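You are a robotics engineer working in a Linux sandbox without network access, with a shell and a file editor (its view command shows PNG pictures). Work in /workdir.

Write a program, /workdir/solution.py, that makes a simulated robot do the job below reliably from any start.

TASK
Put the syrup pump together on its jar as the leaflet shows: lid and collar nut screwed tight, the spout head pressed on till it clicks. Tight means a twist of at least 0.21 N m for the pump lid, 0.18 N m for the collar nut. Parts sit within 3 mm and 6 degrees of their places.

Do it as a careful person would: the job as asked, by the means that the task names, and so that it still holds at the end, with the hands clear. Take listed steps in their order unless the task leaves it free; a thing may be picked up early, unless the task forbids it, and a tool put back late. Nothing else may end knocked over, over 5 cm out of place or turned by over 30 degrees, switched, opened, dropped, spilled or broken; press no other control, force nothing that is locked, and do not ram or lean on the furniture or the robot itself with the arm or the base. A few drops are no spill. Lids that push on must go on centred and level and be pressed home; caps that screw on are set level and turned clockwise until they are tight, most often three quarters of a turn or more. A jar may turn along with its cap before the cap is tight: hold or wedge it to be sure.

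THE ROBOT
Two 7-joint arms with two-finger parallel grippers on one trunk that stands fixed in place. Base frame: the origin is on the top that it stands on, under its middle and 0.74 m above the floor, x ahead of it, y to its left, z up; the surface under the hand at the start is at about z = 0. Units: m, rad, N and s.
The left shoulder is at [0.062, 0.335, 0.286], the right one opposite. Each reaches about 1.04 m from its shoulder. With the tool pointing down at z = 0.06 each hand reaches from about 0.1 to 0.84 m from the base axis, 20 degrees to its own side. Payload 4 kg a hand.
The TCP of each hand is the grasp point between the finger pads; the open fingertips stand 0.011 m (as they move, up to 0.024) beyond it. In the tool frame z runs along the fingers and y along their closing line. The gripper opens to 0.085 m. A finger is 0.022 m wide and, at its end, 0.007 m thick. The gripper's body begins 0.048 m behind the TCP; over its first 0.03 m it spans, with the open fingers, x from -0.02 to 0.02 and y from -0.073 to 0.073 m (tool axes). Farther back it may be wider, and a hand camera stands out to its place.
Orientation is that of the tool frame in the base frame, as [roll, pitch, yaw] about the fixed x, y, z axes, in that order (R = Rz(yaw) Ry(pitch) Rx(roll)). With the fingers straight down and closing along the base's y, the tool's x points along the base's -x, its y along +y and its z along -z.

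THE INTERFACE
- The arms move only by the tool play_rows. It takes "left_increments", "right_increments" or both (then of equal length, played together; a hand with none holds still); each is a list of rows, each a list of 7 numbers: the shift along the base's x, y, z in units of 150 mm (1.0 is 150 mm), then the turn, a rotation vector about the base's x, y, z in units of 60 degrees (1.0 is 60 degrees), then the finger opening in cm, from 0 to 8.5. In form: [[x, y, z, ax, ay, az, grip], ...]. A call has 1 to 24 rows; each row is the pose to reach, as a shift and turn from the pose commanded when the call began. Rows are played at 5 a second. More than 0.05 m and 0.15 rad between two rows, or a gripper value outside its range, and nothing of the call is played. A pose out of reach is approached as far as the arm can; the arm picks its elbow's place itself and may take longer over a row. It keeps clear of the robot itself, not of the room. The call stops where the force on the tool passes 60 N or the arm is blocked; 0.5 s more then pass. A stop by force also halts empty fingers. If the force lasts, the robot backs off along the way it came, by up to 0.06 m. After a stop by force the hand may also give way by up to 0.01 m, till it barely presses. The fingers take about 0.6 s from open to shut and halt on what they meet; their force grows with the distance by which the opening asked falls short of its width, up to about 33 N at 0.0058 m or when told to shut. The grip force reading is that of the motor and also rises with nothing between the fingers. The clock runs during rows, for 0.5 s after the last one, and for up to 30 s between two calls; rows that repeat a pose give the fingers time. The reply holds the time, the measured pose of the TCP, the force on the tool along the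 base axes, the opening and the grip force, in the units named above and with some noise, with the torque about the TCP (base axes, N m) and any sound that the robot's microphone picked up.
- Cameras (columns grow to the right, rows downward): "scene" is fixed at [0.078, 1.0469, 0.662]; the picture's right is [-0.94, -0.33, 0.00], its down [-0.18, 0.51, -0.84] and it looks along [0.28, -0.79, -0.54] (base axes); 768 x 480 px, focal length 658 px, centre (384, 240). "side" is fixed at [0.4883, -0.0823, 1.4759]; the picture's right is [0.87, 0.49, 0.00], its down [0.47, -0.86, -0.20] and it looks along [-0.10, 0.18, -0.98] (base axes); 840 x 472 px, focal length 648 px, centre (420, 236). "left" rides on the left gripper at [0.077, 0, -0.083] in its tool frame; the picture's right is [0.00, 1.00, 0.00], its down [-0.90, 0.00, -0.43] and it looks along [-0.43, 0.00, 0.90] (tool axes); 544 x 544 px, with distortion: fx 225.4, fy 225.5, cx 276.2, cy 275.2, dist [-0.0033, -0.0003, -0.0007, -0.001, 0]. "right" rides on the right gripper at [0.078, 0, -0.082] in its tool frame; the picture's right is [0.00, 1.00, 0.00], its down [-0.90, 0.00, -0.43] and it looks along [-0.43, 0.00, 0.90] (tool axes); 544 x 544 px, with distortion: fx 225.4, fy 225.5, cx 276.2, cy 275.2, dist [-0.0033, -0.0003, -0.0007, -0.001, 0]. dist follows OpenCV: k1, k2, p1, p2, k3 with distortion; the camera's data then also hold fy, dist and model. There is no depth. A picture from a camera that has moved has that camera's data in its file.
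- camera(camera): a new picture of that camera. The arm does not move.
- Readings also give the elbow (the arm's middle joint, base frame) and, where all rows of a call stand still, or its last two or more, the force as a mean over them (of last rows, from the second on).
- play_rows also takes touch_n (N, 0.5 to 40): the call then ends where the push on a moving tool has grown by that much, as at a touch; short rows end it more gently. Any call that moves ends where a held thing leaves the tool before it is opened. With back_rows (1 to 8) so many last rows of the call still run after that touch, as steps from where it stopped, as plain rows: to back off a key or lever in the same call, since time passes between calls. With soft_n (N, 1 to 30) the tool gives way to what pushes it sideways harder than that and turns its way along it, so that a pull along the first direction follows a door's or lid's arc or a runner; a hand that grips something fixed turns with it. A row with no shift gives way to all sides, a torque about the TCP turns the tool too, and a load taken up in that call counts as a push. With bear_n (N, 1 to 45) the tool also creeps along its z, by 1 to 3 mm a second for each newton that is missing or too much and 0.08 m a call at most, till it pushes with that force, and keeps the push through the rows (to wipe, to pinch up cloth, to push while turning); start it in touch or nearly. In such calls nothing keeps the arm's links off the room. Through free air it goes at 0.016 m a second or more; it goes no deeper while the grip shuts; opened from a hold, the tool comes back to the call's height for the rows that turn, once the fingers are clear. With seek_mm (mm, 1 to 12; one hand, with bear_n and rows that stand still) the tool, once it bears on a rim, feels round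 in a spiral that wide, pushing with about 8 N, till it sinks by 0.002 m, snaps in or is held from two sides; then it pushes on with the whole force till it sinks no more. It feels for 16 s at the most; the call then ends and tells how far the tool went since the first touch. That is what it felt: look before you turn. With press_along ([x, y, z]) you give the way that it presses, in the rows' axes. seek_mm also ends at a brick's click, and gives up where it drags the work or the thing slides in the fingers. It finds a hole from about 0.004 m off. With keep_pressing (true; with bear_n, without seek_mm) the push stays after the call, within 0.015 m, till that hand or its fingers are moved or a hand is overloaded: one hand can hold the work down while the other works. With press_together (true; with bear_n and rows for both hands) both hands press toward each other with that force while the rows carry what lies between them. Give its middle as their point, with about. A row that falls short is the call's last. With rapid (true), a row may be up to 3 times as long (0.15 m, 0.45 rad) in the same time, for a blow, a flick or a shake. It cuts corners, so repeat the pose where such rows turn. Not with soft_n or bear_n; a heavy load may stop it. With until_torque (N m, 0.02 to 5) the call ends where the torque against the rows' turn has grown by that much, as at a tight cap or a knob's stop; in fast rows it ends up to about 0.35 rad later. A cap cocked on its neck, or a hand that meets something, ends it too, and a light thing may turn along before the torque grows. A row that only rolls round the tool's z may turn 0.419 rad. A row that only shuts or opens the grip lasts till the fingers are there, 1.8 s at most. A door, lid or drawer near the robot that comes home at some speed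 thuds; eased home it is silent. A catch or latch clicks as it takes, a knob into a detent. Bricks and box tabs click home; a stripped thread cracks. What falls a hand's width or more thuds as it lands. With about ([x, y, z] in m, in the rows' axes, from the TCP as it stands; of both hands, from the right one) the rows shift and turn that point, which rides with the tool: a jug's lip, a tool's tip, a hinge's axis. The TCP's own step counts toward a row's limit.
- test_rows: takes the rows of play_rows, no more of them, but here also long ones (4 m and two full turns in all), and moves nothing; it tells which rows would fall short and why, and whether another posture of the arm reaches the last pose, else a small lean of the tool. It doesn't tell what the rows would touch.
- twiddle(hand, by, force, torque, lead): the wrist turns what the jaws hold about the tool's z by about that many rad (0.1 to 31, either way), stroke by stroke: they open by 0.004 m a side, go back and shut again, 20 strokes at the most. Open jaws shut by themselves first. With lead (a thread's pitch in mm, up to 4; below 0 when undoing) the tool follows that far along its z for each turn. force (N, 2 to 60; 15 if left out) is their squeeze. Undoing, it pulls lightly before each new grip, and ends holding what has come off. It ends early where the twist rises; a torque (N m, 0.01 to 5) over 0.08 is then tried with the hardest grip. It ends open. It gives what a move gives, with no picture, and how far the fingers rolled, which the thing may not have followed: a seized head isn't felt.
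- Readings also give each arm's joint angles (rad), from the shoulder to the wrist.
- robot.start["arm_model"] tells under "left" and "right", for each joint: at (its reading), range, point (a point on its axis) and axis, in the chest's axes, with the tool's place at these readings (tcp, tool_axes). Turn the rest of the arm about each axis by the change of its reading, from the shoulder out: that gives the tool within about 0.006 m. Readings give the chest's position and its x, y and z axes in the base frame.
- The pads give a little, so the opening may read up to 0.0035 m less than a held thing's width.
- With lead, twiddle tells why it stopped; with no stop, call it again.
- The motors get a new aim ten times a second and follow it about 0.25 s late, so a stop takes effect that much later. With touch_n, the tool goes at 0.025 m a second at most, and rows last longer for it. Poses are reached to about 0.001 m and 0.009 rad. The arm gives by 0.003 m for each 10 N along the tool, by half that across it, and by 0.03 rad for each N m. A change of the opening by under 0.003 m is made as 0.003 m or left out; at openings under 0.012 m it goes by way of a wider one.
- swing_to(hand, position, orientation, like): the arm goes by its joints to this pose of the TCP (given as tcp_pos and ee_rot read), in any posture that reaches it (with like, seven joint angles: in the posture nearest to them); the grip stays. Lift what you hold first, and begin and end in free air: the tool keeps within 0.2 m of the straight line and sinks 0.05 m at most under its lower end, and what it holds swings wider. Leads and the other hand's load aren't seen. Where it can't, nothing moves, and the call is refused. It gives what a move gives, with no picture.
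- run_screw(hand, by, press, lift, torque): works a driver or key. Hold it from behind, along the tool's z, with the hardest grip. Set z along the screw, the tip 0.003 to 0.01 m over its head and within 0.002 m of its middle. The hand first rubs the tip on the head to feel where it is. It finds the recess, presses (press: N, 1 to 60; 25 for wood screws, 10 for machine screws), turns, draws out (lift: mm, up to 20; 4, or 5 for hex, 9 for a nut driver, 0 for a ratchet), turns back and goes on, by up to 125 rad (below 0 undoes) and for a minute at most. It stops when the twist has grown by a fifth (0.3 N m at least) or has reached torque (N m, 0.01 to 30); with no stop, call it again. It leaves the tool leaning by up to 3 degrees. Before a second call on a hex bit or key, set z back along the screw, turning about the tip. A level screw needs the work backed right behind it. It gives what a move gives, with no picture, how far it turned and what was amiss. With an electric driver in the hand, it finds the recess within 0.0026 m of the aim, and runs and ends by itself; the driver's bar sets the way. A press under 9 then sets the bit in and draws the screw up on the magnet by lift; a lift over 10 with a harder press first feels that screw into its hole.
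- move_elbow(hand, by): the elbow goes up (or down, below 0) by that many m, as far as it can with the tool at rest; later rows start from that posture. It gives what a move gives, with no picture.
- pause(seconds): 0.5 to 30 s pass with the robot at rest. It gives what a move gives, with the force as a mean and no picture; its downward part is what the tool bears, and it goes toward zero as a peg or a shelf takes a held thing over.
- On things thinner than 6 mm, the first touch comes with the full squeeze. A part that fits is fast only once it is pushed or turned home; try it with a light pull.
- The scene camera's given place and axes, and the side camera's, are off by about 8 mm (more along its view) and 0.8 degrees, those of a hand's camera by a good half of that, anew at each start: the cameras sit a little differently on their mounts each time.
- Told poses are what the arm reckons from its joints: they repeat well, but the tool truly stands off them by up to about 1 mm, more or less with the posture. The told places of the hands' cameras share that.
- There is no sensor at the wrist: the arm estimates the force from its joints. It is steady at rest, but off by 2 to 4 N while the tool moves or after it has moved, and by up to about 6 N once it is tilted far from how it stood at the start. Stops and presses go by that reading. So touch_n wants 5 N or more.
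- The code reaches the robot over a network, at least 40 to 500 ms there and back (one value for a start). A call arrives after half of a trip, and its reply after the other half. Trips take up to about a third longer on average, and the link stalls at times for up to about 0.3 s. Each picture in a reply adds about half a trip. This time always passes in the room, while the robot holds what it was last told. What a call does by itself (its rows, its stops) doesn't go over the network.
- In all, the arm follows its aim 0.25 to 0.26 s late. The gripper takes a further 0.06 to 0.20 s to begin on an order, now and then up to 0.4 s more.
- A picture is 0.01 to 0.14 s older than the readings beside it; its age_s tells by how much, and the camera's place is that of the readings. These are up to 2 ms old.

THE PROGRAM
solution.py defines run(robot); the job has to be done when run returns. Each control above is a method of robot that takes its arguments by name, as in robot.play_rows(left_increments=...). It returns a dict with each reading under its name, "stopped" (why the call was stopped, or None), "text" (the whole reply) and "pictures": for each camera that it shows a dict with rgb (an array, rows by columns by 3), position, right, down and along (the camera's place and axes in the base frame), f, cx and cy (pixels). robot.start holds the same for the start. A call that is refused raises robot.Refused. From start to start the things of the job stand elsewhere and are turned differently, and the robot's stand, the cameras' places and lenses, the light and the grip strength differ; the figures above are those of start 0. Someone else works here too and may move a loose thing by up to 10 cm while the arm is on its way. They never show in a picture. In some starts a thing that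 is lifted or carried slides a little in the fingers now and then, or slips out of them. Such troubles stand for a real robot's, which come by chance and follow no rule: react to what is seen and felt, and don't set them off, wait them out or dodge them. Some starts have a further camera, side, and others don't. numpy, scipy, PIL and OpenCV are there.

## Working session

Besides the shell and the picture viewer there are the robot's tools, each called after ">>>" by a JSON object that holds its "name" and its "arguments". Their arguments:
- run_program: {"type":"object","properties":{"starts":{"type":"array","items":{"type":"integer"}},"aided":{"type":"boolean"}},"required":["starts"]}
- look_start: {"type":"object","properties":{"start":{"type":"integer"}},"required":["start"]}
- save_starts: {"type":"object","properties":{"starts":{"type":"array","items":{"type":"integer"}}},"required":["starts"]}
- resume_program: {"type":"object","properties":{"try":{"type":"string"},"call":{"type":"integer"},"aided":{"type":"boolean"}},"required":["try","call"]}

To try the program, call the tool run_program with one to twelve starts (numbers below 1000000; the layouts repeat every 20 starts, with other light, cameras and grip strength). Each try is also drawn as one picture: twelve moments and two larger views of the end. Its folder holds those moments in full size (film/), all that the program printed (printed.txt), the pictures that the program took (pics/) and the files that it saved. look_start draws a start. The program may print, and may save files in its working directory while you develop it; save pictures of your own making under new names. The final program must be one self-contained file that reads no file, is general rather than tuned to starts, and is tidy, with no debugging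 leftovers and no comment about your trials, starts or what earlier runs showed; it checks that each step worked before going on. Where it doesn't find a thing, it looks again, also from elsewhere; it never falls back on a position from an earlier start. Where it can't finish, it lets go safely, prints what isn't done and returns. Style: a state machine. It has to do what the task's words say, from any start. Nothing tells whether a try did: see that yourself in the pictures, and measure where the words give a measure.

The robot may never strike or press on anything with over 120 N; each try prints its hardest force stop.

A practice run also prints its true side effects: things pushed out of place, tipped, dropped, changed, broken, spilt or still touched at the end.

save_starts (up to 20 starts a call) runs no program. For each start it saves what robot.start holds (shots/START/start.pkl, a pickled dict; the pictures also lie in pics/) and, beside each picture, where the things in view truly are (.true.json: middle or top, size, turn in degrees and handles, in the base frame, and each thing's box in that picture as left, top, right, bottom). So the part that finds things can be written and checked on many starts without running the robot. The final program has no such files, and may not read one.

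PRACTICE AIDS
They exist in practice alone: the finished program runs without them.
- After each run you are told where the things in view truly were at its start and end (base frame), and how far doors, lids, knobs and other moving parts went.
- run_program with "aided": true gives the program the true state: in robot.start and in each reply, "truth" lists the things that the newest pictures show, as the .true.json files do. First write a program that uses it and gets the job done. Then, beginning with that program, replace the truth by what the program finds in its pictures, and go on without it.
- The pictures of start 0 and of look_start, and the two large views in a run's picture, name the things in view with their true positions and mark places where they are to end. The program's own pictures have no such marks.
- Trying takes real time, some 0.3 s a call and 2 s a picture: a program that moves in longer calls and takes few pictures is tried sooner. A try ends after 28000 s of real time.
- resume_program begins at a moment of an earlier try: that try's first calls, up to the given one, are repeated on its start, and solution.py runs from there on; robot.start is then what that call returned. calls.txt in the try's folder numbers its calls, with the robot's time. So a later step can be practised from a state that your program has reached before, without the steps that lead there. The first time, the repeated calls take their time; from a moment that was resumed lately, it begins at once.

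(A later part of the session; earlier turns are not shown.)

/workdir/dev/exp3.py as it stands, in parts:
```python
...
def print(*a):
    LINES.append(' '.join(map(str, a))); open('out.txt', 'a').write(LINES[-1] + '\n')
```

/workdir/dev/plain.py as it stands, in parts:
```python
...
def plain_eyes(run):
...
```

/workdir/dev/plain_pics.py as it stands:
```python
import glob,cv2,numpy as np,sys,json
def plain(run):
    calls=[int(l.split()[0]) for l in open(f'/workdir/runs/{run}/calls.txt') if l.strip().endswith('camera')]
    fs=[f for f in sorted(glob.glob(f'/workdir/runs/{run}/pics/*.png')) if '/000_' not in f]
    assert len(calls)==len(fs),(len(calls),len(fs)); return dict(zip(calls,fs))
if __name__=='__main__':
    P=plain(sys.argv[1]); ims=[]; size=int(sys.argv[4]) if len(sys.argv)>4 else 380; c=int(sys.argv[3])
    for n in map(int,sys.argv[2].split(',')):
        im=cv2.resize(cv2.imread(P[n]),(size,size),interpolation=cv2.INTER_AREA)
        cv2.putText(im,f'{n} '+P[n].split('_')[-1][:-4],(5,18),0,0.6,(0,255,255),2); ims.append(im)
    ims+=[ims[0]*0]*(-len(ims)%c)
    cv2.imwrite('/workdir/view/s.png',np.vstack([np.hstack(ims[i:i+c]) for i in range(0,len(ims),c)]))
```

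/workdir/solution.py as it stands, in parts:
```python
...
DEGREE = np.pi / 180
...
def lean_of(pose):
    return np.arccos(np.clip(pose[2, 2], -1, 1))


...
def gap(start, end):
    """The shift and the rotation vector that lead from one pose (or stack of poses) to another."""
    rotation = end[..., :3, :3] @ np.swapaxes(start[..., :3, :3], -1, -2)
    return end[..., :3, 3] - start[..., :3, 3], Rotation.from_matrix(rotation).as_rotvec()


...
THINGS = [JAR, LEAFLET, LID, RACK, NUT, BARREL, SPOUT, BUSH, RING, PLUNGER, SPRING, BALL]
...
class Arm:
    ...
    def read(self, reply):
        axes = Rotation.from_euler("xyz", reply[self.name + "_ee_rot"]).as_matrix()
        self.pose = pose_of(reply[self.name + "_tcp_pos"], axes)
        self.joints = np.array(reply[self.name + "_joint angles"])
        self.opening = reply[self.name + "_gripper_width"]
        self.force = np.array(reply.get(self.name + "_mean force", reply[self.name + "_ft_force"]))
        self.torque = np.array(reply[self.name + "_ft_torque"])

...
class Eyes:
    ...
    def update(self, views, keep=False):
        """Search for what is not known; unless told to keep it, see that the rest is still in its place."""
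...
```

```bash
cd /workdir && md5sum solution.py && cat runs/053_start273/printed.txt && ls runs/053_start273 runs/053_start273/pics | head -120 && awk '{print $1,$NF}' runs/053_start273/calls.txt | tr '\n' ';' | head -c 3000; echo; cat dev/plain.py; cat dev/vis.py
```

```text
c83360ca3922084cbcae5a4362b80c38  solution.py
not done: pump lid, pump barrel, valve ball, pump spring, pump plunger, guide bush, collar nut, portion ring, spout head
runs/053_start273:
calls.txt
film
film.png
pics
printed.txt
solution.py

runs/053_start273/pics:
000_left.json
000_left.png
000_right.json
000_right.png
000_scene.json
000_scene.png
000_side.json
000_side.png
006_right.json
006_right.png
010_right.json
010_right.png
014_right.json
014_right.png
017_right.json
017_right.png
021_left.json
021_left.png
025_left.json
025_left.png
028_left.json
028_left.png
032_left.json
032_left.png
039_right.json
039_right.png
044_left.json
044_left.png
049_right.json
049_right.png
057_left.json
057_left.png
064_left.json
064_left.png
068_right.json
068_right.png
072_right.json
072_right.png
077_left.json
077_left.png
081_right.json
081_right.png
086_left.json
086_left.png
089_left.json
089_left.png
094_right.json
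094_right.png
099_left.json
099_left.png
107_left.json
107_left.png
113_left.json
113_left.png
117_right.json
117_right.png
121_right.json
121_right.png
126_left.json
126_left.png
131_right.json
131_right.png
134_right.json
134_right.png
139_left.json
139_left.png
144_right.json
144_right.png
148_right.json
148_right.png
154_left.json
154_left.png
160_left.json
160_left.png
164_right.json
164_right.png
168_right.json
168_right.png
172_left.json
172_left.png
177_right.json
177_right.png
181_left.json
181_left.png
184_left.json
184_left.png
189_right.json
189_right.png
193_left.json
193_left.png
200_right.json
200_right.png
205_left.json
205_left.png
209_right.json
209_right.png
213_left.json
213_left.png
1 play_rows;2 swing_to;3 play_rows;4 play_rows;5 camera;6 play_rows;7 play_rows;8 camera;9 play_rows;10 play_rows;11 camera;12 play_rows;13 play_rows;14 camera;15 play_rows;16 play_rows;17 camera;18 play_rows;19 play_rows;20 camera;21 play_rows;22 play_rows;23 camera;24 play_rows;25 play_rows;26 camera;27 play_rows;28 play_rows;29 play_rows;30 play_rows;31 camera;32 play_rows;33 play_rows;34 play_rows;35 camera;36 play_rows;37 play_rows;38 play_rows;39 camera;40 play_rows;41 play_rows;42 play_rows;43 play_rows;44 camera;45 play_rows;46 play_rows;47 play_rows;48 play_rows;49 camera;50 play_rows;51 play_rows;52 play_rows;53 camera;54 play_rows;55 play_rows;56 camera;57 play_rows;58 play_rows;59 play_rows;60 camera;61 play_rows;62 play_rows;63 play_rows;64 camera;65 play_rows;66 play_rows;67 play_rows;68 camera;69 play_rows;70 play_rows;71 camera;72 play_rows;73 play_rows;74 play_rows;75 camera;76 play_rows;77 play_rows;78 play_rows;79 camera;80 play_rows;81 play_rows;82 play_rows;83 play_rows;84 play_rows;85 camera;86 play_rows;87 play_rows;88 play_rows;89 play_rows;90 camera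;91 play_rows;92 play_rows;93 play_rows;94 camera;95 play_rows;96 play_rows;97 camera;98 play_rows;99 play_rows;100 play_rows;101 play_rows;102 camera;103 play_rows;104 play_rows;105 play_rows;106 camera;107 play_rows;108 play_rows;109 camera;110 play_rows;111 play_rows;112 play_rows;113 camera;114 play_rows;115 play_rows;116 play_rows;117 camera;118 play_rows;119 play_rows;120 play_rows;121 camera;122 play_rows;123 play_rows;124 play_rows;125 play_rows;126 camera;127 play_rows;128 play_rows;129 play_rows;130 play_rows;131 camera;132 play_rows;133 play_rows;134 play_rows;135 camera;136 play_rows;137 play_rows;138 play_rows;139 camera;140 play_rows;141 play_rows;142 play_rows;143 camera;144 play_rows;145 play_rows;146 play_rows;147 camera;148 play_rows;149 play_rows;150 play_rows;151 camera;152 play_rows;153 play_rows;154 camera;155 play_rows;156 play_rows;157 play_rows;158 camera;159 play_rows;160 play_rows;161 play_rows;162 camera;163 play_rows;164 play_rows;165 swing_to;166 play_rows;167 play_rows;168 camera;169 play_rows;170 play_rows;171 play_rows;172 camera;173 play_rows;174 play_rows;175 play_rows;176 camera;177 play_rows;178 play_rows;179 play_rows;180 camera;181 play_rows;
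"""Offline eyes for a plain run's pictures; joints are guessed by IK, the start is taken from shots/ or a logged run."""
import json
from plain_pics import plain
def plain_pic(f):
    p=json.load(open(f[:-4]+'.json')); p['rgb']=cv2.imread(f)[...,::-1].copy(); return p
def plain_eyes(run):
    n=int(run.split('start')[1]); logs=sorted(glob.glob(f'/workdir/runs/*_start{n}/log.pkl'))
    st=pickle.load(open(logs[0],'rb'))[0]['reply'] if logs else pickle.load(open(f'/workdir/shots/{n}/start.pkl','rb'))
    rig=FakeRig.__new__(FakeRig); rig.robot=type('R',(),dict(start=st))(); rig.arms=[Arm(k,st) for k in ('left','right')]
    world=World(rig.arms); eyes=Eyes(rig,world); F=plain(run)
    def shot(call,opening=0.085):
        arm=rig.arms['right' in F[call]]; pic=plain_pic(F[call]); rig.p=dict(pic=pic)
        arm.pose=camera_pose(pic)@inverse(eyes.told[arm]); q,g=arm.postures(arm.pose[None])
        if g.any(): arm.joints=q[g][0]
        arm.opening=opening; return arm,eyes.shoot(arm)
    def looks(calls,opening=0.085):
        S=[shot(c,opening) for c in calls]; V=[]
        for a in rig.arms[::-1]:
            mine=[s for b,s in S if b is a]
            if mine:
                W=eyes.develop(a,mine)
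                for v,s in zip(W,mine): v.rgb=s[0]['rgb']
                V+=W
        return V
    return sorted(F),eyes,looks
"""Offline helpers: exec the sources, load logged pictures, draw overlays."""
import glob, pickle, sys, os, time
for _f in sorted(glob.glob(os.environ.get('SRC','/workdir/src')+'/*.py')): exec(compile(open(_f).read(), _f, 'exec'))
exec(open('/workdir/dev/common.py').read())
sys.path.insert(0, '/workdir/dev')
from show import pics, sheet, label
np.set_printoptions(precision=2, suppress=True, linewidth=170)
RUNS = sorted(os.path.basename(d) for d in glob.glob('/workdir/runs/009_*') + glob.glob('/workdir/runs/010_*'))
def tool_of(p):
    l, c = p['last'], p['cam']
    return pose_of(l[c + '_tcp_pos'], Rotation.from_euler('xyz', l[c + '_ee_rot']).as_matrix())
def crop(view, centre, half, size=400, marks=(), text=''):
    k = size / (2 * half); c = np.array(centre, float)
    M = np.array([[k, 0, size / 2 - k * c[0]], [0, k, size / 2 - k * c[1]]])
    im = cv2.warpAffine(view.rgb, M, (size, size), flags=cv2.INTER_CUBIC)
    for px, col in marks:
        for q in px: cv2.circle(im, tuple(np.rint((np.clip(k * (q - c) + size / 2, -999, 9999)) * 16).astype(int).tolist()), 14, col, -1, cv2.LINE_AA, 4)
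    return label(im, text)
def overlay(view, shapes, pose, size=400, text='', pad=1.25, screens=()):
    P, px, n = view.edges(shapes, pose, screens)
    h = view.project(transform(pose, np.vstack([x for s in shapes for x in s.hulls]))); lo, hi = np.clip(h.min(0), 0, 544), np.clip(h.max(0), 0, 544)
    return crop(view, (lo + hi) / 2, max(8, pad * (hi - lo).max() / 2), size, [(px, (0, 255, 255))], text)
MOUNT = pickle.load(open('/workdir/dev/mount.pkl', 'rb')); _TOLD = {}
def load(run):
    P = pics(run); st = pickle.load(open(f'/workdir/runs/{run}/log.pkl', 'rb'))[0]['reply']
    for c in ('left', 'right'):
        _TOLD[run, c] = inverse(tool_of(dict(last=st, cam=c))) @ camera_pose(st['pictures'][c])
        if (run, c) not in MOUNT:
            MOUNT[run, c] = find_mount([st['pictures'][c]] + [p['pic'] for p in P if p['cam'] == c and p['last'][c + '_gripper_width'] > 0.084][:4], _TOLD[run, c])
            pickle.dump(MOUNT, open('/workdir/dev/mount.pkl', 'wb'))
    for i, p in enumerate(P):
        p['run'], p['i'] = run, i; p['tool'] = camera_pose(p['pic']) @ inverse(_TOLD[run, p['cam']]); p['w'] = p['last'][p['cam'] + '_gripper_width']
        p['T'] = {t['name']: t for t in p['truth'] or []}
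    return P
def view_of(p):
    v = View(p['pic'], p['tool'] @ MOUNT[p['run'], p['cam']]); v.tool = p['tool']; v.rgb = p['pic']['rgb']
    v.block(v.free, [transform(p['tool'], h) for h in gripper_hulls(p['w'])]); return v
def true_pose(p, name):
    T = truth_pose(p['T'][name])
    if name == 'pump barrel' and T[2, 2] < 0: T = T @ shift(z=0.139) @ turn(x=np.pi)
    return T
_WOOD = {}
def full_view(p, P):
    v = view_of(p); k = p['run'], p['cam']
    if k not in _WOOD: _WOOD[k] = wood_shade([view_of(q) for q in P if q['cam'] == p['cam'] and (q['tag'].startswith('survey') or q['tag'] == '')])
    v.wood = _WOOD[k]; return v
def error(thing, T, U):
    d = (transform(T, thing.centre) - transform(U, thing.centre)) * 1000
    a = np.arccos(np.clip(T[:3, 2] @ U[:3, 2], -1, 1)) / DEGREE if thing.round or thing is SPRING else length(gap(T, U)[1]) / DEGREE
    return np.r_[d, a]

class FakeRig:
    def __init__(s, run):
        st = pickle.load(open(f'/workdir/runs/{run}/log.pkl', 'rb'))[0]['reply']
        s.robot = type('R', (), dict(start=st))(); s.arms = [Arm(n, st) for n in ('left', 'right')]
    def picture(s, arm): return s.p['pic']
    def other(s, arm): return s.arms[arm is s.arms[0]]
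def eyes_for(run):
    P = load(run); rig = FakeRig(run); world = World(rig.arms); eyes = Eyes(rig, world)
    for a in rig.arms: eyes.mounts[a] = MOUNT[run, a.name]
    def shot(p):
        for a in rig.arms: a.read(p['last'])
        rig.p = p; arm = rig.arms[p['cam'] == 'right']; return arm, eyes.shoot(arm)
    def look(p):
        arm, sh = shot(p); v = eyes.develop(arm, [sh])[0]; v.rgb = p['pic']['rgb']; return v
    for a in rig.arms: eyes.develop(a, [shot(p)[1] for p in P if p['cam'] == a.name and (p['tag'].startswith('survey') or p['tag'] == '')][:4])
    return P, eyes, look

def set_world(W, p):
    w = p['world']; W.poses = {PARTS[n]: T.copy() for n, T in w['poses'].items()}; W.stacked = {PARTS[n]: T for n, T in w['stacked'].items()}; W.top = w['top']
    if LEAFLET in W.poses and W.top is not None: W.place_wall()
def groups(P, prefix):
    out = []
    for p in P:
        if p['tag'].startswith(prefix):
            if out and out[-1][-1]['i'] == p['i'] - 1: out[-1].append(p)
            else: out.append([p])
    return out
```

View /workdir/runs/053_start273/film.png

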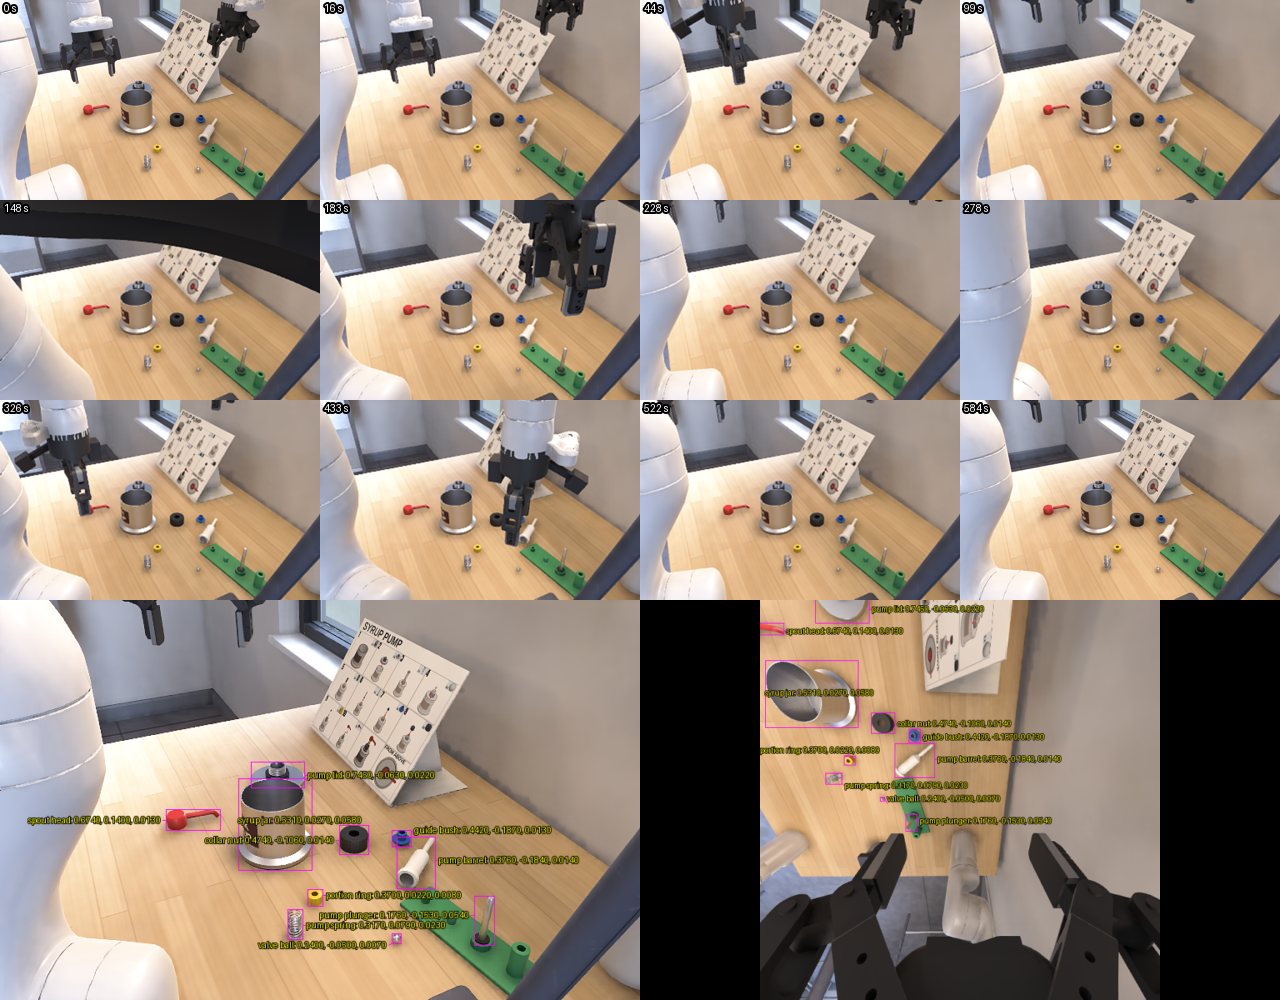

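>>> {"name": "save_starts", "arguments": {"starts": [273]}}

```text
shots/273: start.pkl, pics/000_scene.true.json, pics/000_right.true.json, pics/000_left.true.json, pics/000_side.true.json
```

```bash
cd /workdir && export OMP_NUM_THREADS=1 && python3 dev/plain_pics.py 053_start273 5,8,11,14,17,20,23,26,31,35,39,44 4 400; sed -n 1380,1503p solution.py; sed -n 1548,1600p solution.py
```

```text
def turned_as_seen(thing, pose, views, screens):
    """The pose turned about its z as the clearest view alone shows it: views that disagree a little skew a turn."""
    ways = freedom(0.002 * LEVEL, [0.06 * UP])
    fits = [fit(thing.shapes, pose, [view], ways, None, screens, (6, 4, 3, 2, 2)) for view in views]
    return pose @ turn(z=yaw_of(inverse(pose) @ max(fits, key=lambda item: item[1])[0]))


def fit_held(part, view, inside):
    """Where the part sits in the tool's frame: as expected, unless the view shows that it slid or tipped.

    A round part has to show that more plainly than the spout head, whose nozzle is a long pointer.
    """
    x, y, z = view.tool[:3, :3].T
    expected, pivot, plainness = view.tool @ inside, transform(view.tool, (0, 0, 0.012)), 1 if part.spins else 0.1

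    def attempt(drop, tip, looseness):
        ways = freedom([0.0007 * x, 0.0003 * y, 0.0007 * z, 0.003 * looseness * UP],
                       [0.003 * x, 0.04 * looseness * y, 0.003 * z, 0.03 * expected[:3, 2]])
        guess = pose_of(pivot - UP * drop) @ turn(*tip * y) @ pose_of(-pivot) @ expected
        pose, match = fit(part.shapes, guess, [view], ways, pivot, (), (5, 4, 3, 2, 2))
        rise, tipped = (transform(pose @ inverse(expected), pivot) - pivot)[2], lean_of(inverse(expected) @ pose)
        doubt = max(50 * rise, -5 * rise) + (0.07 * (looseness == 1) + min(0.2, 2.2 * tipped)) * plainness
        return match + 0.5 * likeness(part, pose, [view])[0] - doubt, pose

    slid = [attempt(drop, tip, 1) for drop in (0, 0.003, 0.006, 0.009, 0.013, 0.017)
            for tip in (0, 0.12, -0.12, 0.3, -0.3, 0.5, -0.5)]
    return inverse(view.tool) @ max([attempt(0, 0, 0.15), *slid], key=score_of)[1]


def bore_contrast(view, jar):
    """How much lighter the middle of the barrel's floor is than a broad band round it, seen straight down the bore.

    The floor is dark; the ball lights up its middle, and the spring then the outside of the band too.
    """
    offsets = 0.0005 * (np.array(list(np.ndindex(9, 9))) - 4) @ LEVEL
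    rings = [transform(jar, offsets[:, None] + circle(radius, 0.089, 24)[0]) for radius in (0.006, 0.0085, 0.01)]
    middle, *band = [cv2.remap(view.shades()[..., 2], view.project(ring).astype(np.float32), None, cv2.INTER_LINEAR)
                     for ring in rings]
    return (middle - np.maximum(*band)).mean(axis=1).max()


def label_bearing(sightings):
    """The direction that the jar's dark label faces, or None as long as no end of it has been seen well.

    Each sighting is a view, with the jar's pose as it shows there.
    """
    out, votes = heading(np.arange(360) * DEGREE), np.zeros(360)
    for view, jar in sightings:
        facing, light = np.sum(unit((view.eye - jar[:3, 3] - out * JAR.size)[:, :2]) * out[:, :2], axis=1), []
        for height in (0.027, 0.040, 0.079, 0.092):
            points = jar[:3, 3] + out * JAR.size + UP * height
            pixels = view.project(points)[None].astype(np.float32)
            seen = view.sees(points, [(LID, jar @ shift(z=LID.seat))]) & (facing > 0.3)
            light.append(np.where(seen, cv2.remap(view.shades()[..., 2], pixels, None, cv2.INTER_LINEAR)[0], np.nan))
        darker = np.fmax(*np.clip([light[0] - light[1], light[3] - light[2]], 0, 0.7))
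        votes += np.nan_to_num(darker / 0.35 - 1) * facing
    cover = ndimage.uniform_filter1d(votes, LABEL_DEGREES, mode="wrap") * LABEL_DEGREES
    best = np.argmax(cover)
    distinct = cover[best] - max(cover[best - 8], cover[(best + 8) % 360])
    return best * DEGREE if cover[best] > 8 and distinct > 3 else None


class Eyes:
    """Takes views with the hand cameras and keeps the world up to date with them.

    misses are finds that were not borne out, and hunches the spots where something missing may have shown.
    """

    def __init__(self, rig, world):
        self.rig, self.world = rig, world
        self.first = rig.robot.start["pictures"]
        self.told = {arm: inverse(arm.pose) @ camera_pose(self.first[arm.name]) for arm in rig.arms}
        self.mounts, self.woods = {}, {}
        self.misses, self.hunches = [], []

    def shoot(self, arm):
        """A picture, with the tool's pose and the bodies that cover the robot in it."""
        picture = self.rig.picture(arm)
        tool = camera_pose(picture) @ inverse(self.told[arm])
        covers = [transform(tool, hull) for hull in gripper_hulls(arm.opening)]
        covers += [post.hull() for post in self.world.posts]
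        for each in self.rig.arms:
            centres, radii = each.outline(each.joints[None])
            spheres = list(zip(centres[0], radii))
            covers += [centre + 0.85 * radius * SPHERE for centre, radius in spheres[:9 if each is arm else None]]
        return picture, tool, covers

    def develop(self, arm, shots):
        """Views from shots; the first ones of a camera also show where it sits and how it renders the wood."""
        if arm not in self.mounts:
            self.mounts[arm] = find_mount([self.first[arm.name]] + [shot[0] for shot in shots], self.told[arm])
        views = []
        for picture, tool, covers in shots:
            view = View(picture, tool @ self.mounts[arm])
            view.block(view.free, covers)
            views.append(view)
        if arm not in self.woods:
            self.woods[arm], arm.glare = wood_shade(views), glare_in(views)
        for view, (_, tool, _) in zip(views, shots):
            view.wood, view.tool = self.woods[arm], tool
        return views

    def look(self, arm):
        return self.develop(arm, [self.shoot(arm)])[0]

    def sights(self, arm, tools, thing, held=()):
        """For each tool pose, how many points on the thing's edges the camera would see; of the jar, only its top."""
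        view = View(self.first[arm.name], self.mounts[arm])
        view.block(view.free, gripper_hulls(arm.order or arm.opening))
        model, pose = self.model(thing), self.world.poses[thing]

        def sight(tool):
            screens = [(other, inverse(tool) @ place) for other, place in self.world.others(thing)]
            points = view.edges(model.shapes, inverse(tool) @ pose, [*screens, *held])[0]
            return np.sum(transform(tool, points)[:, 2] > LID.seat - 0.005) if thing is JAR else len(points)
        return np.array([sight(tool) for tool in tools])

    def model(self, thing):
        return self.world.pump() if thing is JAR else thing

    def refind(self, thing, views):
        pose = self.world.poses[thing]
        return refind(self.model(thing), shift(z=-pose[2, 3] * (thing is JAR)) @ pose, views, self.world.others(thing))

    def discount(self, thing, find, unusual=0.0):
        """A find counts for less each time that it was not borne out, and by unusual if the thing is overturned.

        So does a part that leans on nothing, or lies at the top's edge, where the background may pass for it.
        """
        score, pose = find
        missed = sum(other is thing and length(place[:3, 3] - pose[:3, 3]) < 0.015 and place[:3, 2] @ pose[:3, 2] > 0.5
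                     for other, place in self.misses)
        score -= 0.12 * missed + unusual * (abs(pose - thing.rests[0])[2, 2] > 0.25)
        if thing in STEPS:
            cloud, leans = transform(pose, thing.cloud), length(gap(pose, thing.levelled(pose))[1]) > 0.15
            score -= 0.2 * (leans and self.world.distance(cloud, [thing], top=False).min() > 0.01)
            score -= 0.1 * (self.world.from_edge(cloud.mean(axis=0)) < 0.03)
        return score, pose

    def finds(self, thing, views):
        """Lists of scores and poses, one for each place where the thing may be; the likeliest places come first."""
        world, screens = self.world, self.world.others(thing)
        if thing in world.poses:
            yield [self.refind(thing, views)]
        if thing is PLUNGER and RACK in world.poses:
            score, pose = refind(thing, world.poses[RACK] @ RACK_SOCKET, views, screens, 0.002)
            yield [(1.3 * score, pose)]
        if JAR in world.poses and thing is world.next_part() and thing not in IN_BORE:
            jar = world.poses[JAR]
            score, place = self.find_on_pump(thing, thing.landing, nearest(views, jar[:3, 3] + UP * thing.landing))
            yield [(score, jar @ place)]
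        spots = list(islice(likely_spots(thing, views, world), 5))
        if thing is LID and JAR in world.poses:
            spots.append(world.poses[JAR][:3, 3] + UP * (LID.seat - 0.002))
        if thing is LEAFLET:
            spots[2:2] = [spot + 0.12 * heading(angle) for spot in spots[:2] for angle in np.arange(4) * np.pi / 2]
        for spot in spots:
            finds = examine(self.model(thing), spot, views, screens)
            if thing is LEAFLET:
                best = sorted(finds, key=score_of)[-1:]
                finds = [refind(thing, pose, views, screens, 0.09) for score, pose in best if score > LIKELY / 2]
            yield [(score, pose) for score, pose in finds if world.has_room_for(thing, pose)]

    def update(self, views, keep=False):
        """Search for what is not known; unless told to keep it, see that the rest is still in its place."""
        world, self.hunches = self.world, []
        if world.top is None:
            world.top = top_corners(views)
        for thing in THINGS:
            if thing in world.stacked or keep and thing in world.poses:
                continue
            best = []
            for finds in filter(None, self.finds(thing, views)):
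                best.append(max((self.discount(thing, find, 0.06) for find in finds), key=score_of))
                if best[-1][0] > SURE and thing is not LEAFLET:
                    break
            best.sort(key=score_of, reverse=True)
```

View /workdir/view/s.png

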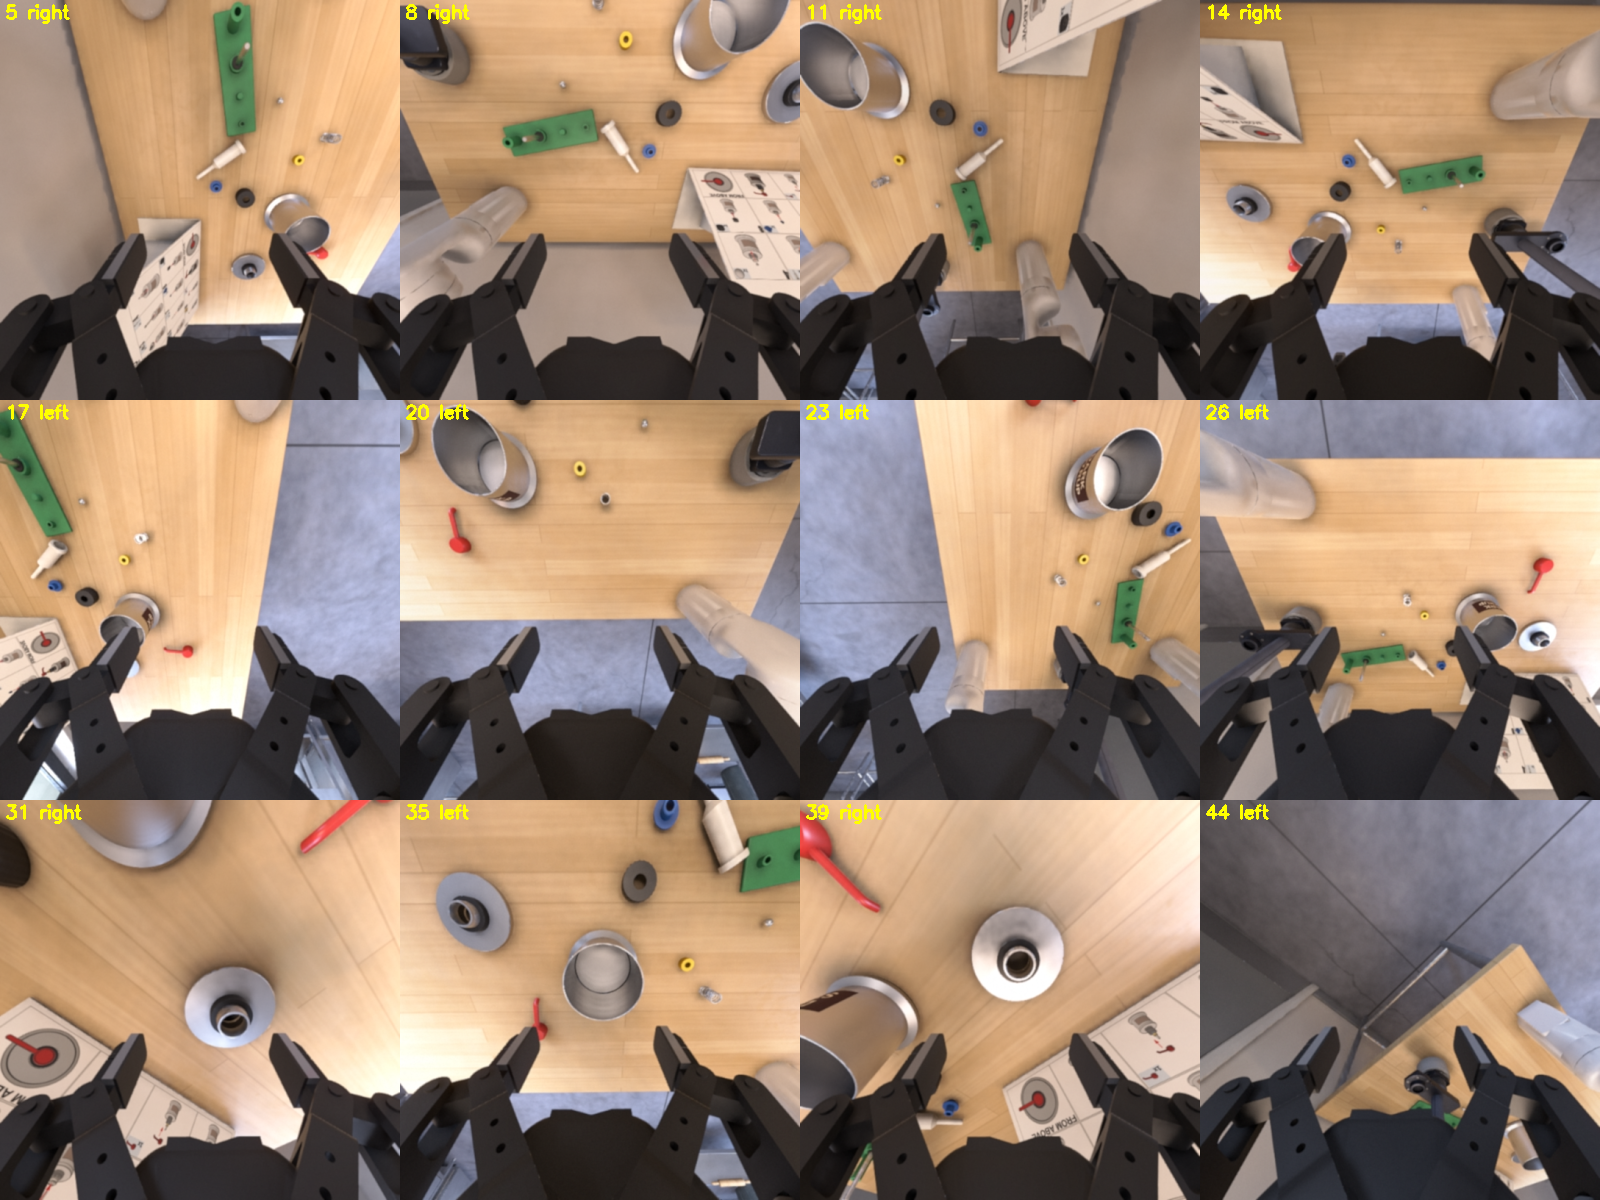

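```bash
cd /workdir && sed -n 1790,1915p solution.py; cat dev/t_196.py | head -40
```

```text
            if best:
                return plan._replace(target=best[1], final=False)
        return None


# ----------------------------------------------------------------------------
# The job: each state is a method that does one step, checks it and returns the next state
# ----------------------------------------------------------------------------

SURVEY_STATIONS = [(0.36, 0.22), (0.33, 0.20), (0.38, 0.24), (0.30, 0.20)]
SURVEY_HEIGHT = 0.36
MAX_SETBACKS, MAX_PLANS, MAX_SEARCHES, MAX_FAILED_CHECKS = 8, 20, 4, 5
LIGHT_TWIST, FIRM_TWIST = dict(bear_n=10, until_torque=0.42), dict(bear_n=16, until_torque=0.62)
BALL_CONTRAST = 0.26
TROUBLES = Setback, ValueError, LookupError  # a fit or a plan that cannot be worked out counts as a setback too


class Job:
    """plan is the move in hand, and inside the pose of the held part in the tool's frame.

    watcher is the arm whose camera checks the pump, and doubts counts each arm's checks since one was passed.
    """

    def __init__(self, robot):
        self.rig = Rig(robot)
        self.world = World(self.rig.arms)
        self.planner = Planner(self.rig, self.world)
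        self.chooser = Chooser(self.planner)
        self.eyes = Eyes(self.rig, self.world)
        self.done, self.driven, self.counts, self.turned = [], set(), Counter(), Counter()
        self.plan, self.inside, self.label_read = None, None, False
        self.watcher, self.doubts = None, Counter()

    def run(self):
        state = self.survey
        while state:
            try:
                state = state()
            except TROUBLES as setback:
                print(f"{state.__name__}: {setback}")
                state = self.recover if self.count("setbacks") <= MAX_SETBACKS else self.finish

    @property
    def part(self):
        """The part whose turn it is."""
        return STEPS[min(len(self.done), len(STEPS) - 1)]

    def count(self, what):
        """Count one more of something for the present step, and give the sum."""
        self.counts[what, self.part] += 1
        return self.counts[what, self.part]

    # ---- Looking round

    def survey(self):
        """Look at the whole top with both hands, each turned four ways.

        What a dazzled camera keeps from being found is sought again in the other one's views alone.
        """
        views, first = {}, self.world.top is None
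        for arm in reversed(self.rig.arms):
            side, shots = np.sign(arm.base[1]), []
            unwind = -np.sign(arm.joints[6] * arm.axes[6, 2])
            arm.order = FULL_OPENING
            for quarter, (x, y) in enumerate(SURVEY_STATIONS):
                station = pointing_down((x, side * y, SURVEY_HEIGHT), unwind * quarter * np.pi / 2)
                try:
                    self.planner.try_in_turn([(arm, station)], tidy=not first)
                except NoWay:
                    continue
                shots.append(self.eyes.shoot(arm))
            views[arm] = self.eyes.develop(arm, shots or [self.eyes.shoot(arm)])
        self.eyes.update(list(chain(*views.values())))
        for arm in self.rig.arms:
            if arm.glare:
                self.eyes.update(views[self.rig.other(arm)], keep=True)
        self.label_read = False
        if first and any(thing not in self.world.poses for thing in THINGS):
            return self.search
        return self.check if self.seems_placed() else self.choose

    def seems_placed(self):
        """Whether the part whose turn it is was found upright on the pump's axis; down the bore that shows roughly."""
        part, pose = self.part, self.world.poses.get(self.part)
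        if pose is None or part in self.world.stacked:
            return False
        return self.on_axis(pose, 0.015 if part in IN_BORE else 0.005) and lean_of(pose) < 0.1

    def search(self):
        """Look for what is missing from closer by: where something like it showed, all over the top, in the barrel."""
        round_ = self.count("searches")
        if round_ > MAX_SEARCHES:
            return self.finish
        inset = np.array([(0.14 + 0.06 * round_, 0.06 + 0.06 * round_), (-0.1, -0.05)])
        grid, yaws = top_grid(self.world.top + inset, 0.27).reshape(-1, 3), SPINS[::3]
        for spots, heights in ((self.eyes.hunches, (0.12, 0.2, 0.28)), (grid, (0.31, 0.37))):
            views = []
            for spot in spots:
                poses = np.array([pointing_down(spot + UP * height, yaw) for height in heights for yaw in yaws])
                costs = np.add.outer(15 * np.array(heights), np.cos(yaws - 2.4 * (round_ + len(views)))).ravel()
                with suppress(NoWay):
                    views.append(self.eyes.look(self.planner.visit(self.rig.arms, poses, costs)))
            if views:
                self.eyes.update(views, keep=True)
            if all(thing in self.world.poses for thing in THINGS):
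                break
        hidden = self.part in IN_BORE and self.part not in self.world.poses and JAR in self.world.poses
        return self.check if hidden else self.choose

    def read_label(self):
        """The spout is to point a quarter turn from the jar's label: look for that from all round, then at its ends."""
        sightings = []
        for arm in self.rig.arms:
            arm.order = FULL_OPENING
        readings = (self.sight_label(bearing * np.pi / 4, sightings) for bearing in (0, 4, 2, 6, 1, 5, 3, 7))
        facing = next((reading for reading in readings if reading is not None), None)
        if facing is None:
            print("the jar's label could not be seen, so the spout may point another way than in the leaflet")
        else:
            for bearing in (facing - 0.8, facing + 0.8):
                reading = self.sight_label(bearing, sightings)
                facing = facing if reading is None else reading
            self.world.put(JAR, pose_of(self.world.poses[JAR][:3, 3]) @ turn(z=facing + np.pi / 2))
        self.label_read = True
        return self.choose

exec(open('/workdir/dev/vis.py').read()); exec(open('/workdir/dev/plain.py').read())
calls, eyes, looks = plain_eyes('034_start196'); W = eyes.world
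V = looks([5, 8, 11, 14, 17, 20, 23, 26])
for a in eyes.rig.arms:
    o, r = gap(eyes.told[a], eyes.mounts[a]); print(a.name, 'mount off', o * 1000, r / DEGREE, 'wood', eyes.woods[a])
J = shift(0.372, 0.016, 0); W.put(JAR, J); W.stack(LID, shift(z=LID.seat)); ims = []
for group, opening, barrel in (([113], 0.06, 0), ([126], 0.028, 0), ([174], 0.028, 0), ([187], 0.038, 1), ([187, 191], 0.038, 1), ([228], 0.085, 1), ([231], 0.085, 1), ([235], 0.085, 1), ([235, 238], 0.085, 1), ([235, 238, 242], 0.085, 1), ([242], 0.085, 1), ([343], 0.085, 1)):
    if barrel: W.stack(BARREL, shift(z=BARREL.seat))
    views = looks(group, opening); W.put(JAR, J)
    sc, pose = eyes.refind(JAR, views); m = eyes.model(JAR)
    match = fit(m.shapes, pose, views[-1:], freedom(0.001 * np.eye(3)), None, W.others(JAR), (3, 2))[1]
    W.put(JAR, pose); on = eyes.find_on_pump(BARREL, BARREL.seat, views) if barrel else (0, np.eye(4))
    print(group, 'score %.2f' % sc, 'err', (pose - J)[:3, 3] * 1000, 'match %.2f' % match, eyes.is_there(JAR, pose, views), 'barrel %.2f' % on[0], on[1][:3, 3] * 1000, '%.1f' % (lean_of(on[1]) / DEGREE))
    ims.append(overlay(views[-1], m.shapes, pose, 400, f'{group} {match:.2f}'))
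cv2.imwrite('/workdir/view/s.png', np.vstack([np.hstack(ims[i:i + 4]) for i in range(0, 12, 4)])[..., ::-1])
```

```bash
cd /workdir && export OMP_NUM_THREADS=1 && cat > dev/t_273.py <<'E'
exec(open('/workdir/dev/vis.py').read()); exec(open('/workdir/dev/plain.py').read())
calls, eyes, looks = plain_eyes('053_start273'); W = eyes.world
V = looks([5, 8, 11, 14, 17, 20, 23, 26])
for a in eyes.rig.arms:
    o, r = gap(eyes.told[a], eyes.mounts[a]); print(a.name, 'mount off', o * 1000, r / DEGREE, 'wood', eyes.woods[a], a.glare)
fin=eyes.finds
def finds(thing,views):
    for f in fin(thing,views):
        if f:
            s,p=max(f,key=score_of); print('   ',thing.name,'%.2f'%s,p[:3,3]*1000,'lean %.0f'%(lean_of(p)/DEGREE))
        else: print('   ',thing.name,'none')
        yield f
eyes.finds=finds
t=time.time(); eyes.update(V); print(time.time()-t, 'top',W.top)
for k,p in W.poses.items(): print(k.name,p[:3,3]*1000)
print(eyes.hunches)
for g in ([31,35],[39]):
    U=looks(g); eyes.update(U,keep=True); print(g,[k.name for k in THINGS if k not in W.poses],eyes.hunches)
E
python3 dev/t_273.py; sed -n 1503,1504p solution.py; grep -n "best.sort(key=score_of, reverse=True)" -A14 solution.py; grep -n "def has_room_for" -A22 solution.py; grep -n "^THINGS\|^LIKELY\|LIKELY, " solution.py | head
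```

```text
left mount off [-1.37  4.27 -5.99] [-0.38 -0.02  0.14] wood [-0.52  0.04  5.22] 0.0
right mount off [-2.76 -3.8   4.77] [-0.32 -0.11 -0.13] wood [-0.54  0.04  5.14] 0.0
    syrup jar 1.04 [530.72  26.98  -0.03] lean 0
    leaflet none
    leaflet none
    leaflet none
    leaflet none
    leaflet 0.67 [ 724.78 -333.06   -0.98] lean 0
    leaflet none
    leaflet none
    leaflet none
    leaflet none
    leaflet none
    leaflet none
    leaflet none
    leaflet none
    pump lid 0.17 [531.25  26.85 109.18] lean 1
    pump lid 0.57 [712.07 -74.04  43.27] lean 180
    pump lid 0.59 [-100.43  162.68   43.05] lean 45
    pump lid 0.30 [-157.96 -292.31   58.3 ] lean 115
    pump lid 0.29 [ 353.41 -185.45   52.14] lean 77
    pump lid 0.29 [689.21 377.94  54.24] lean 112
    pump lid 0.48 [536.26  25.68 103.03] lean 0
    drain rack 1.02 [ 201.37 -148.68    0.  ] lean 0
    collar nut 1.19 [ 475.05 -104.3    -0.02] lean 0
    pump barrel 1.05 [ 418.14 -237.97   10.97] lean 87
    spout head 0.96 [677.89 173.24  -0.  ] lean 0
    guide bush 1.07 [ 442.27 -186.05   -0.04] lean 0
    portion ring 0.95 [370.58  22.43   0.03] lean 0
    pump plunger 0.90 [ 176.6  -152.81    7.99] lean 0
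    pump spring 1.01 [316.92  76.85  -0.33] lean 0
    valve ball 0.82 [241.76 -48.01   0.01] lean 0
    valve ball 0.44 [695.06 -67.67  -0.01] lean 0
    valve ball 0.41 [705.16 -93.26  -0.  ] lean 0
    valve ball 0.45 [705.06 -35.75  -0.  ] lean 0
    valve ball 0.27 [-139.23 -279.52   -0.02] lean 0
41.233938455581665 top [[-0.52 -0.48]
 [ 0.73  0.4 ]]
syrup jar [530.72  26.98  -0.03]
leaflet [ 724.78 -333.06   -0.98]
drain rack [ 201.37 -148.68    0.  ]
collar nut [ 475.05 -104.3    -0.02]
pump barrel [ 418.14 -237.97   10.97]
spout head [677.89 173.24  -0.  ]
guide bush [ 442.27 -186.05   -0.04]
portion ring [370.58  22.43   0.03]
pump plunger [ 176.6  -152.81    7.99]
pump spring [316.92  76.85  -0.33]
valve ball [241.76 -48.01   0.01]
[array([ 0.7 , -0.06,  0.  ]), array([0.54, 0.03, 0.12]), array([ 0.71, -0.07,  0.03])]
    pump lid 0.16 [531.01  27.96 111.38] lean 0
    pump lid none
    pump lid 0.61 [702.84 334.59  45.62] lean 144
    pump lid none
    pump lid none
    pump lid none
    pump lid 0.55 [539.7   13.81 148.5 ] lean 143
[31, 35] ['pump lid'] [array([ 0.7 , -0.06,  0.  ]), array([0.53, 0.01, 0.12]), array([0.7 , 0.33, 0.03])]
    pump lid 0.35 [530.6   26.99 119.2 ] lean 1
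    pump lid none
    pump lid 0.34 [559.68  76.34  57.1 ] lean 109
    pump lid none
[39] ['pump lid'] [array([ 0.7 , -0.06,  0.  ])]

    def is_there(self, thing, pose, views):
1600:            best.sort(key=score_of, reverse=True)
1601-            if best and best[0][0] > LIKELY:
1602-                world.put(thing, best[0][1])
1603-            elif thing not in (RACK, LEAFLET):
1604-                world.take(thing)
1605-                self.hunches += islice(likely_spots(thing, views, world), 1)
1606-                self.hunches += [transform(pose, thing.centre) for score, pose in best[:2] if score > HUNCH]
1607-        if LEAFLET in world.poses:
1608-            world.place_wall()
1609-
1610-
1611-# ----------------------------------------------------------------------------
1612-# Choosing how to take a part and where to put it. A hold is a pose of the tool in the part's frame;
1613-# its spin is the turn about the part's axis that makes no difference to a round part.
1614-# ----------------------------------------------------------------------------
500:    def has_room_for(self, thing, pose):
501-        """Whether the thing can be there: on the top, and for a part not inside anything else."""
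502-        if self.from_edge(transform(pose, thing.cloud).mean(axis=0)) < 0:
503-            return False
504-        inside = [solid.distance(transform(inverse(place) @ pose, thing.cloud)) < -0.003
505-                  for other, place in self.others(thing) for solid in other.solids]
506-        return thing not in STEPS or np.mean(np.any(inside, axis=0)) < 0.08
507-
508-    def distance(self, points, skip=(), top=True):
509-        """How far each point is from the nearest thing, up to FAR."""
510-        flat = points.reshape(-1, 3)
511-        room = np.min([*[post.distance(flat) for post in self.posts],
512-                       *[limit - flat @ normal for normal, limit in self.walls]], axis=0)
513-        room = np.minimum(room, np.minimum(flat[:, 2], self.FAR) if top else self.FAR)
514-        for thing, pose in self.poses.items():
515-            near = np.flatnonzero(length(flat - transform(pose, thing.centre)) < thing.reach + np.maximum(room, 0))
516-            if thing not in skip and len(near):
517-                local = transform(inverse(pose), flat[near])
518-                room[near] = np.min([room[near], *[solid.distance(local) for solid in thing.solids]], axis=0)
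519-        return room.reshape(points.shape[:-1])
520-
521-
522-# ----------------------------------------------------------------------------
446:THINGS = [JAR, LEAFLET, LID, RACK, NUT, BARREL, SPOUT, BUSH, RING, PLUNGER, SPRING, BALL]
1227:HUNCH, LIKELY, SURE = 0.4, 0.6, 0.88
1522:        if alike or score < max(LIKELY, self.discount(part, self.refind(part, views))[0] + 0.03):
```

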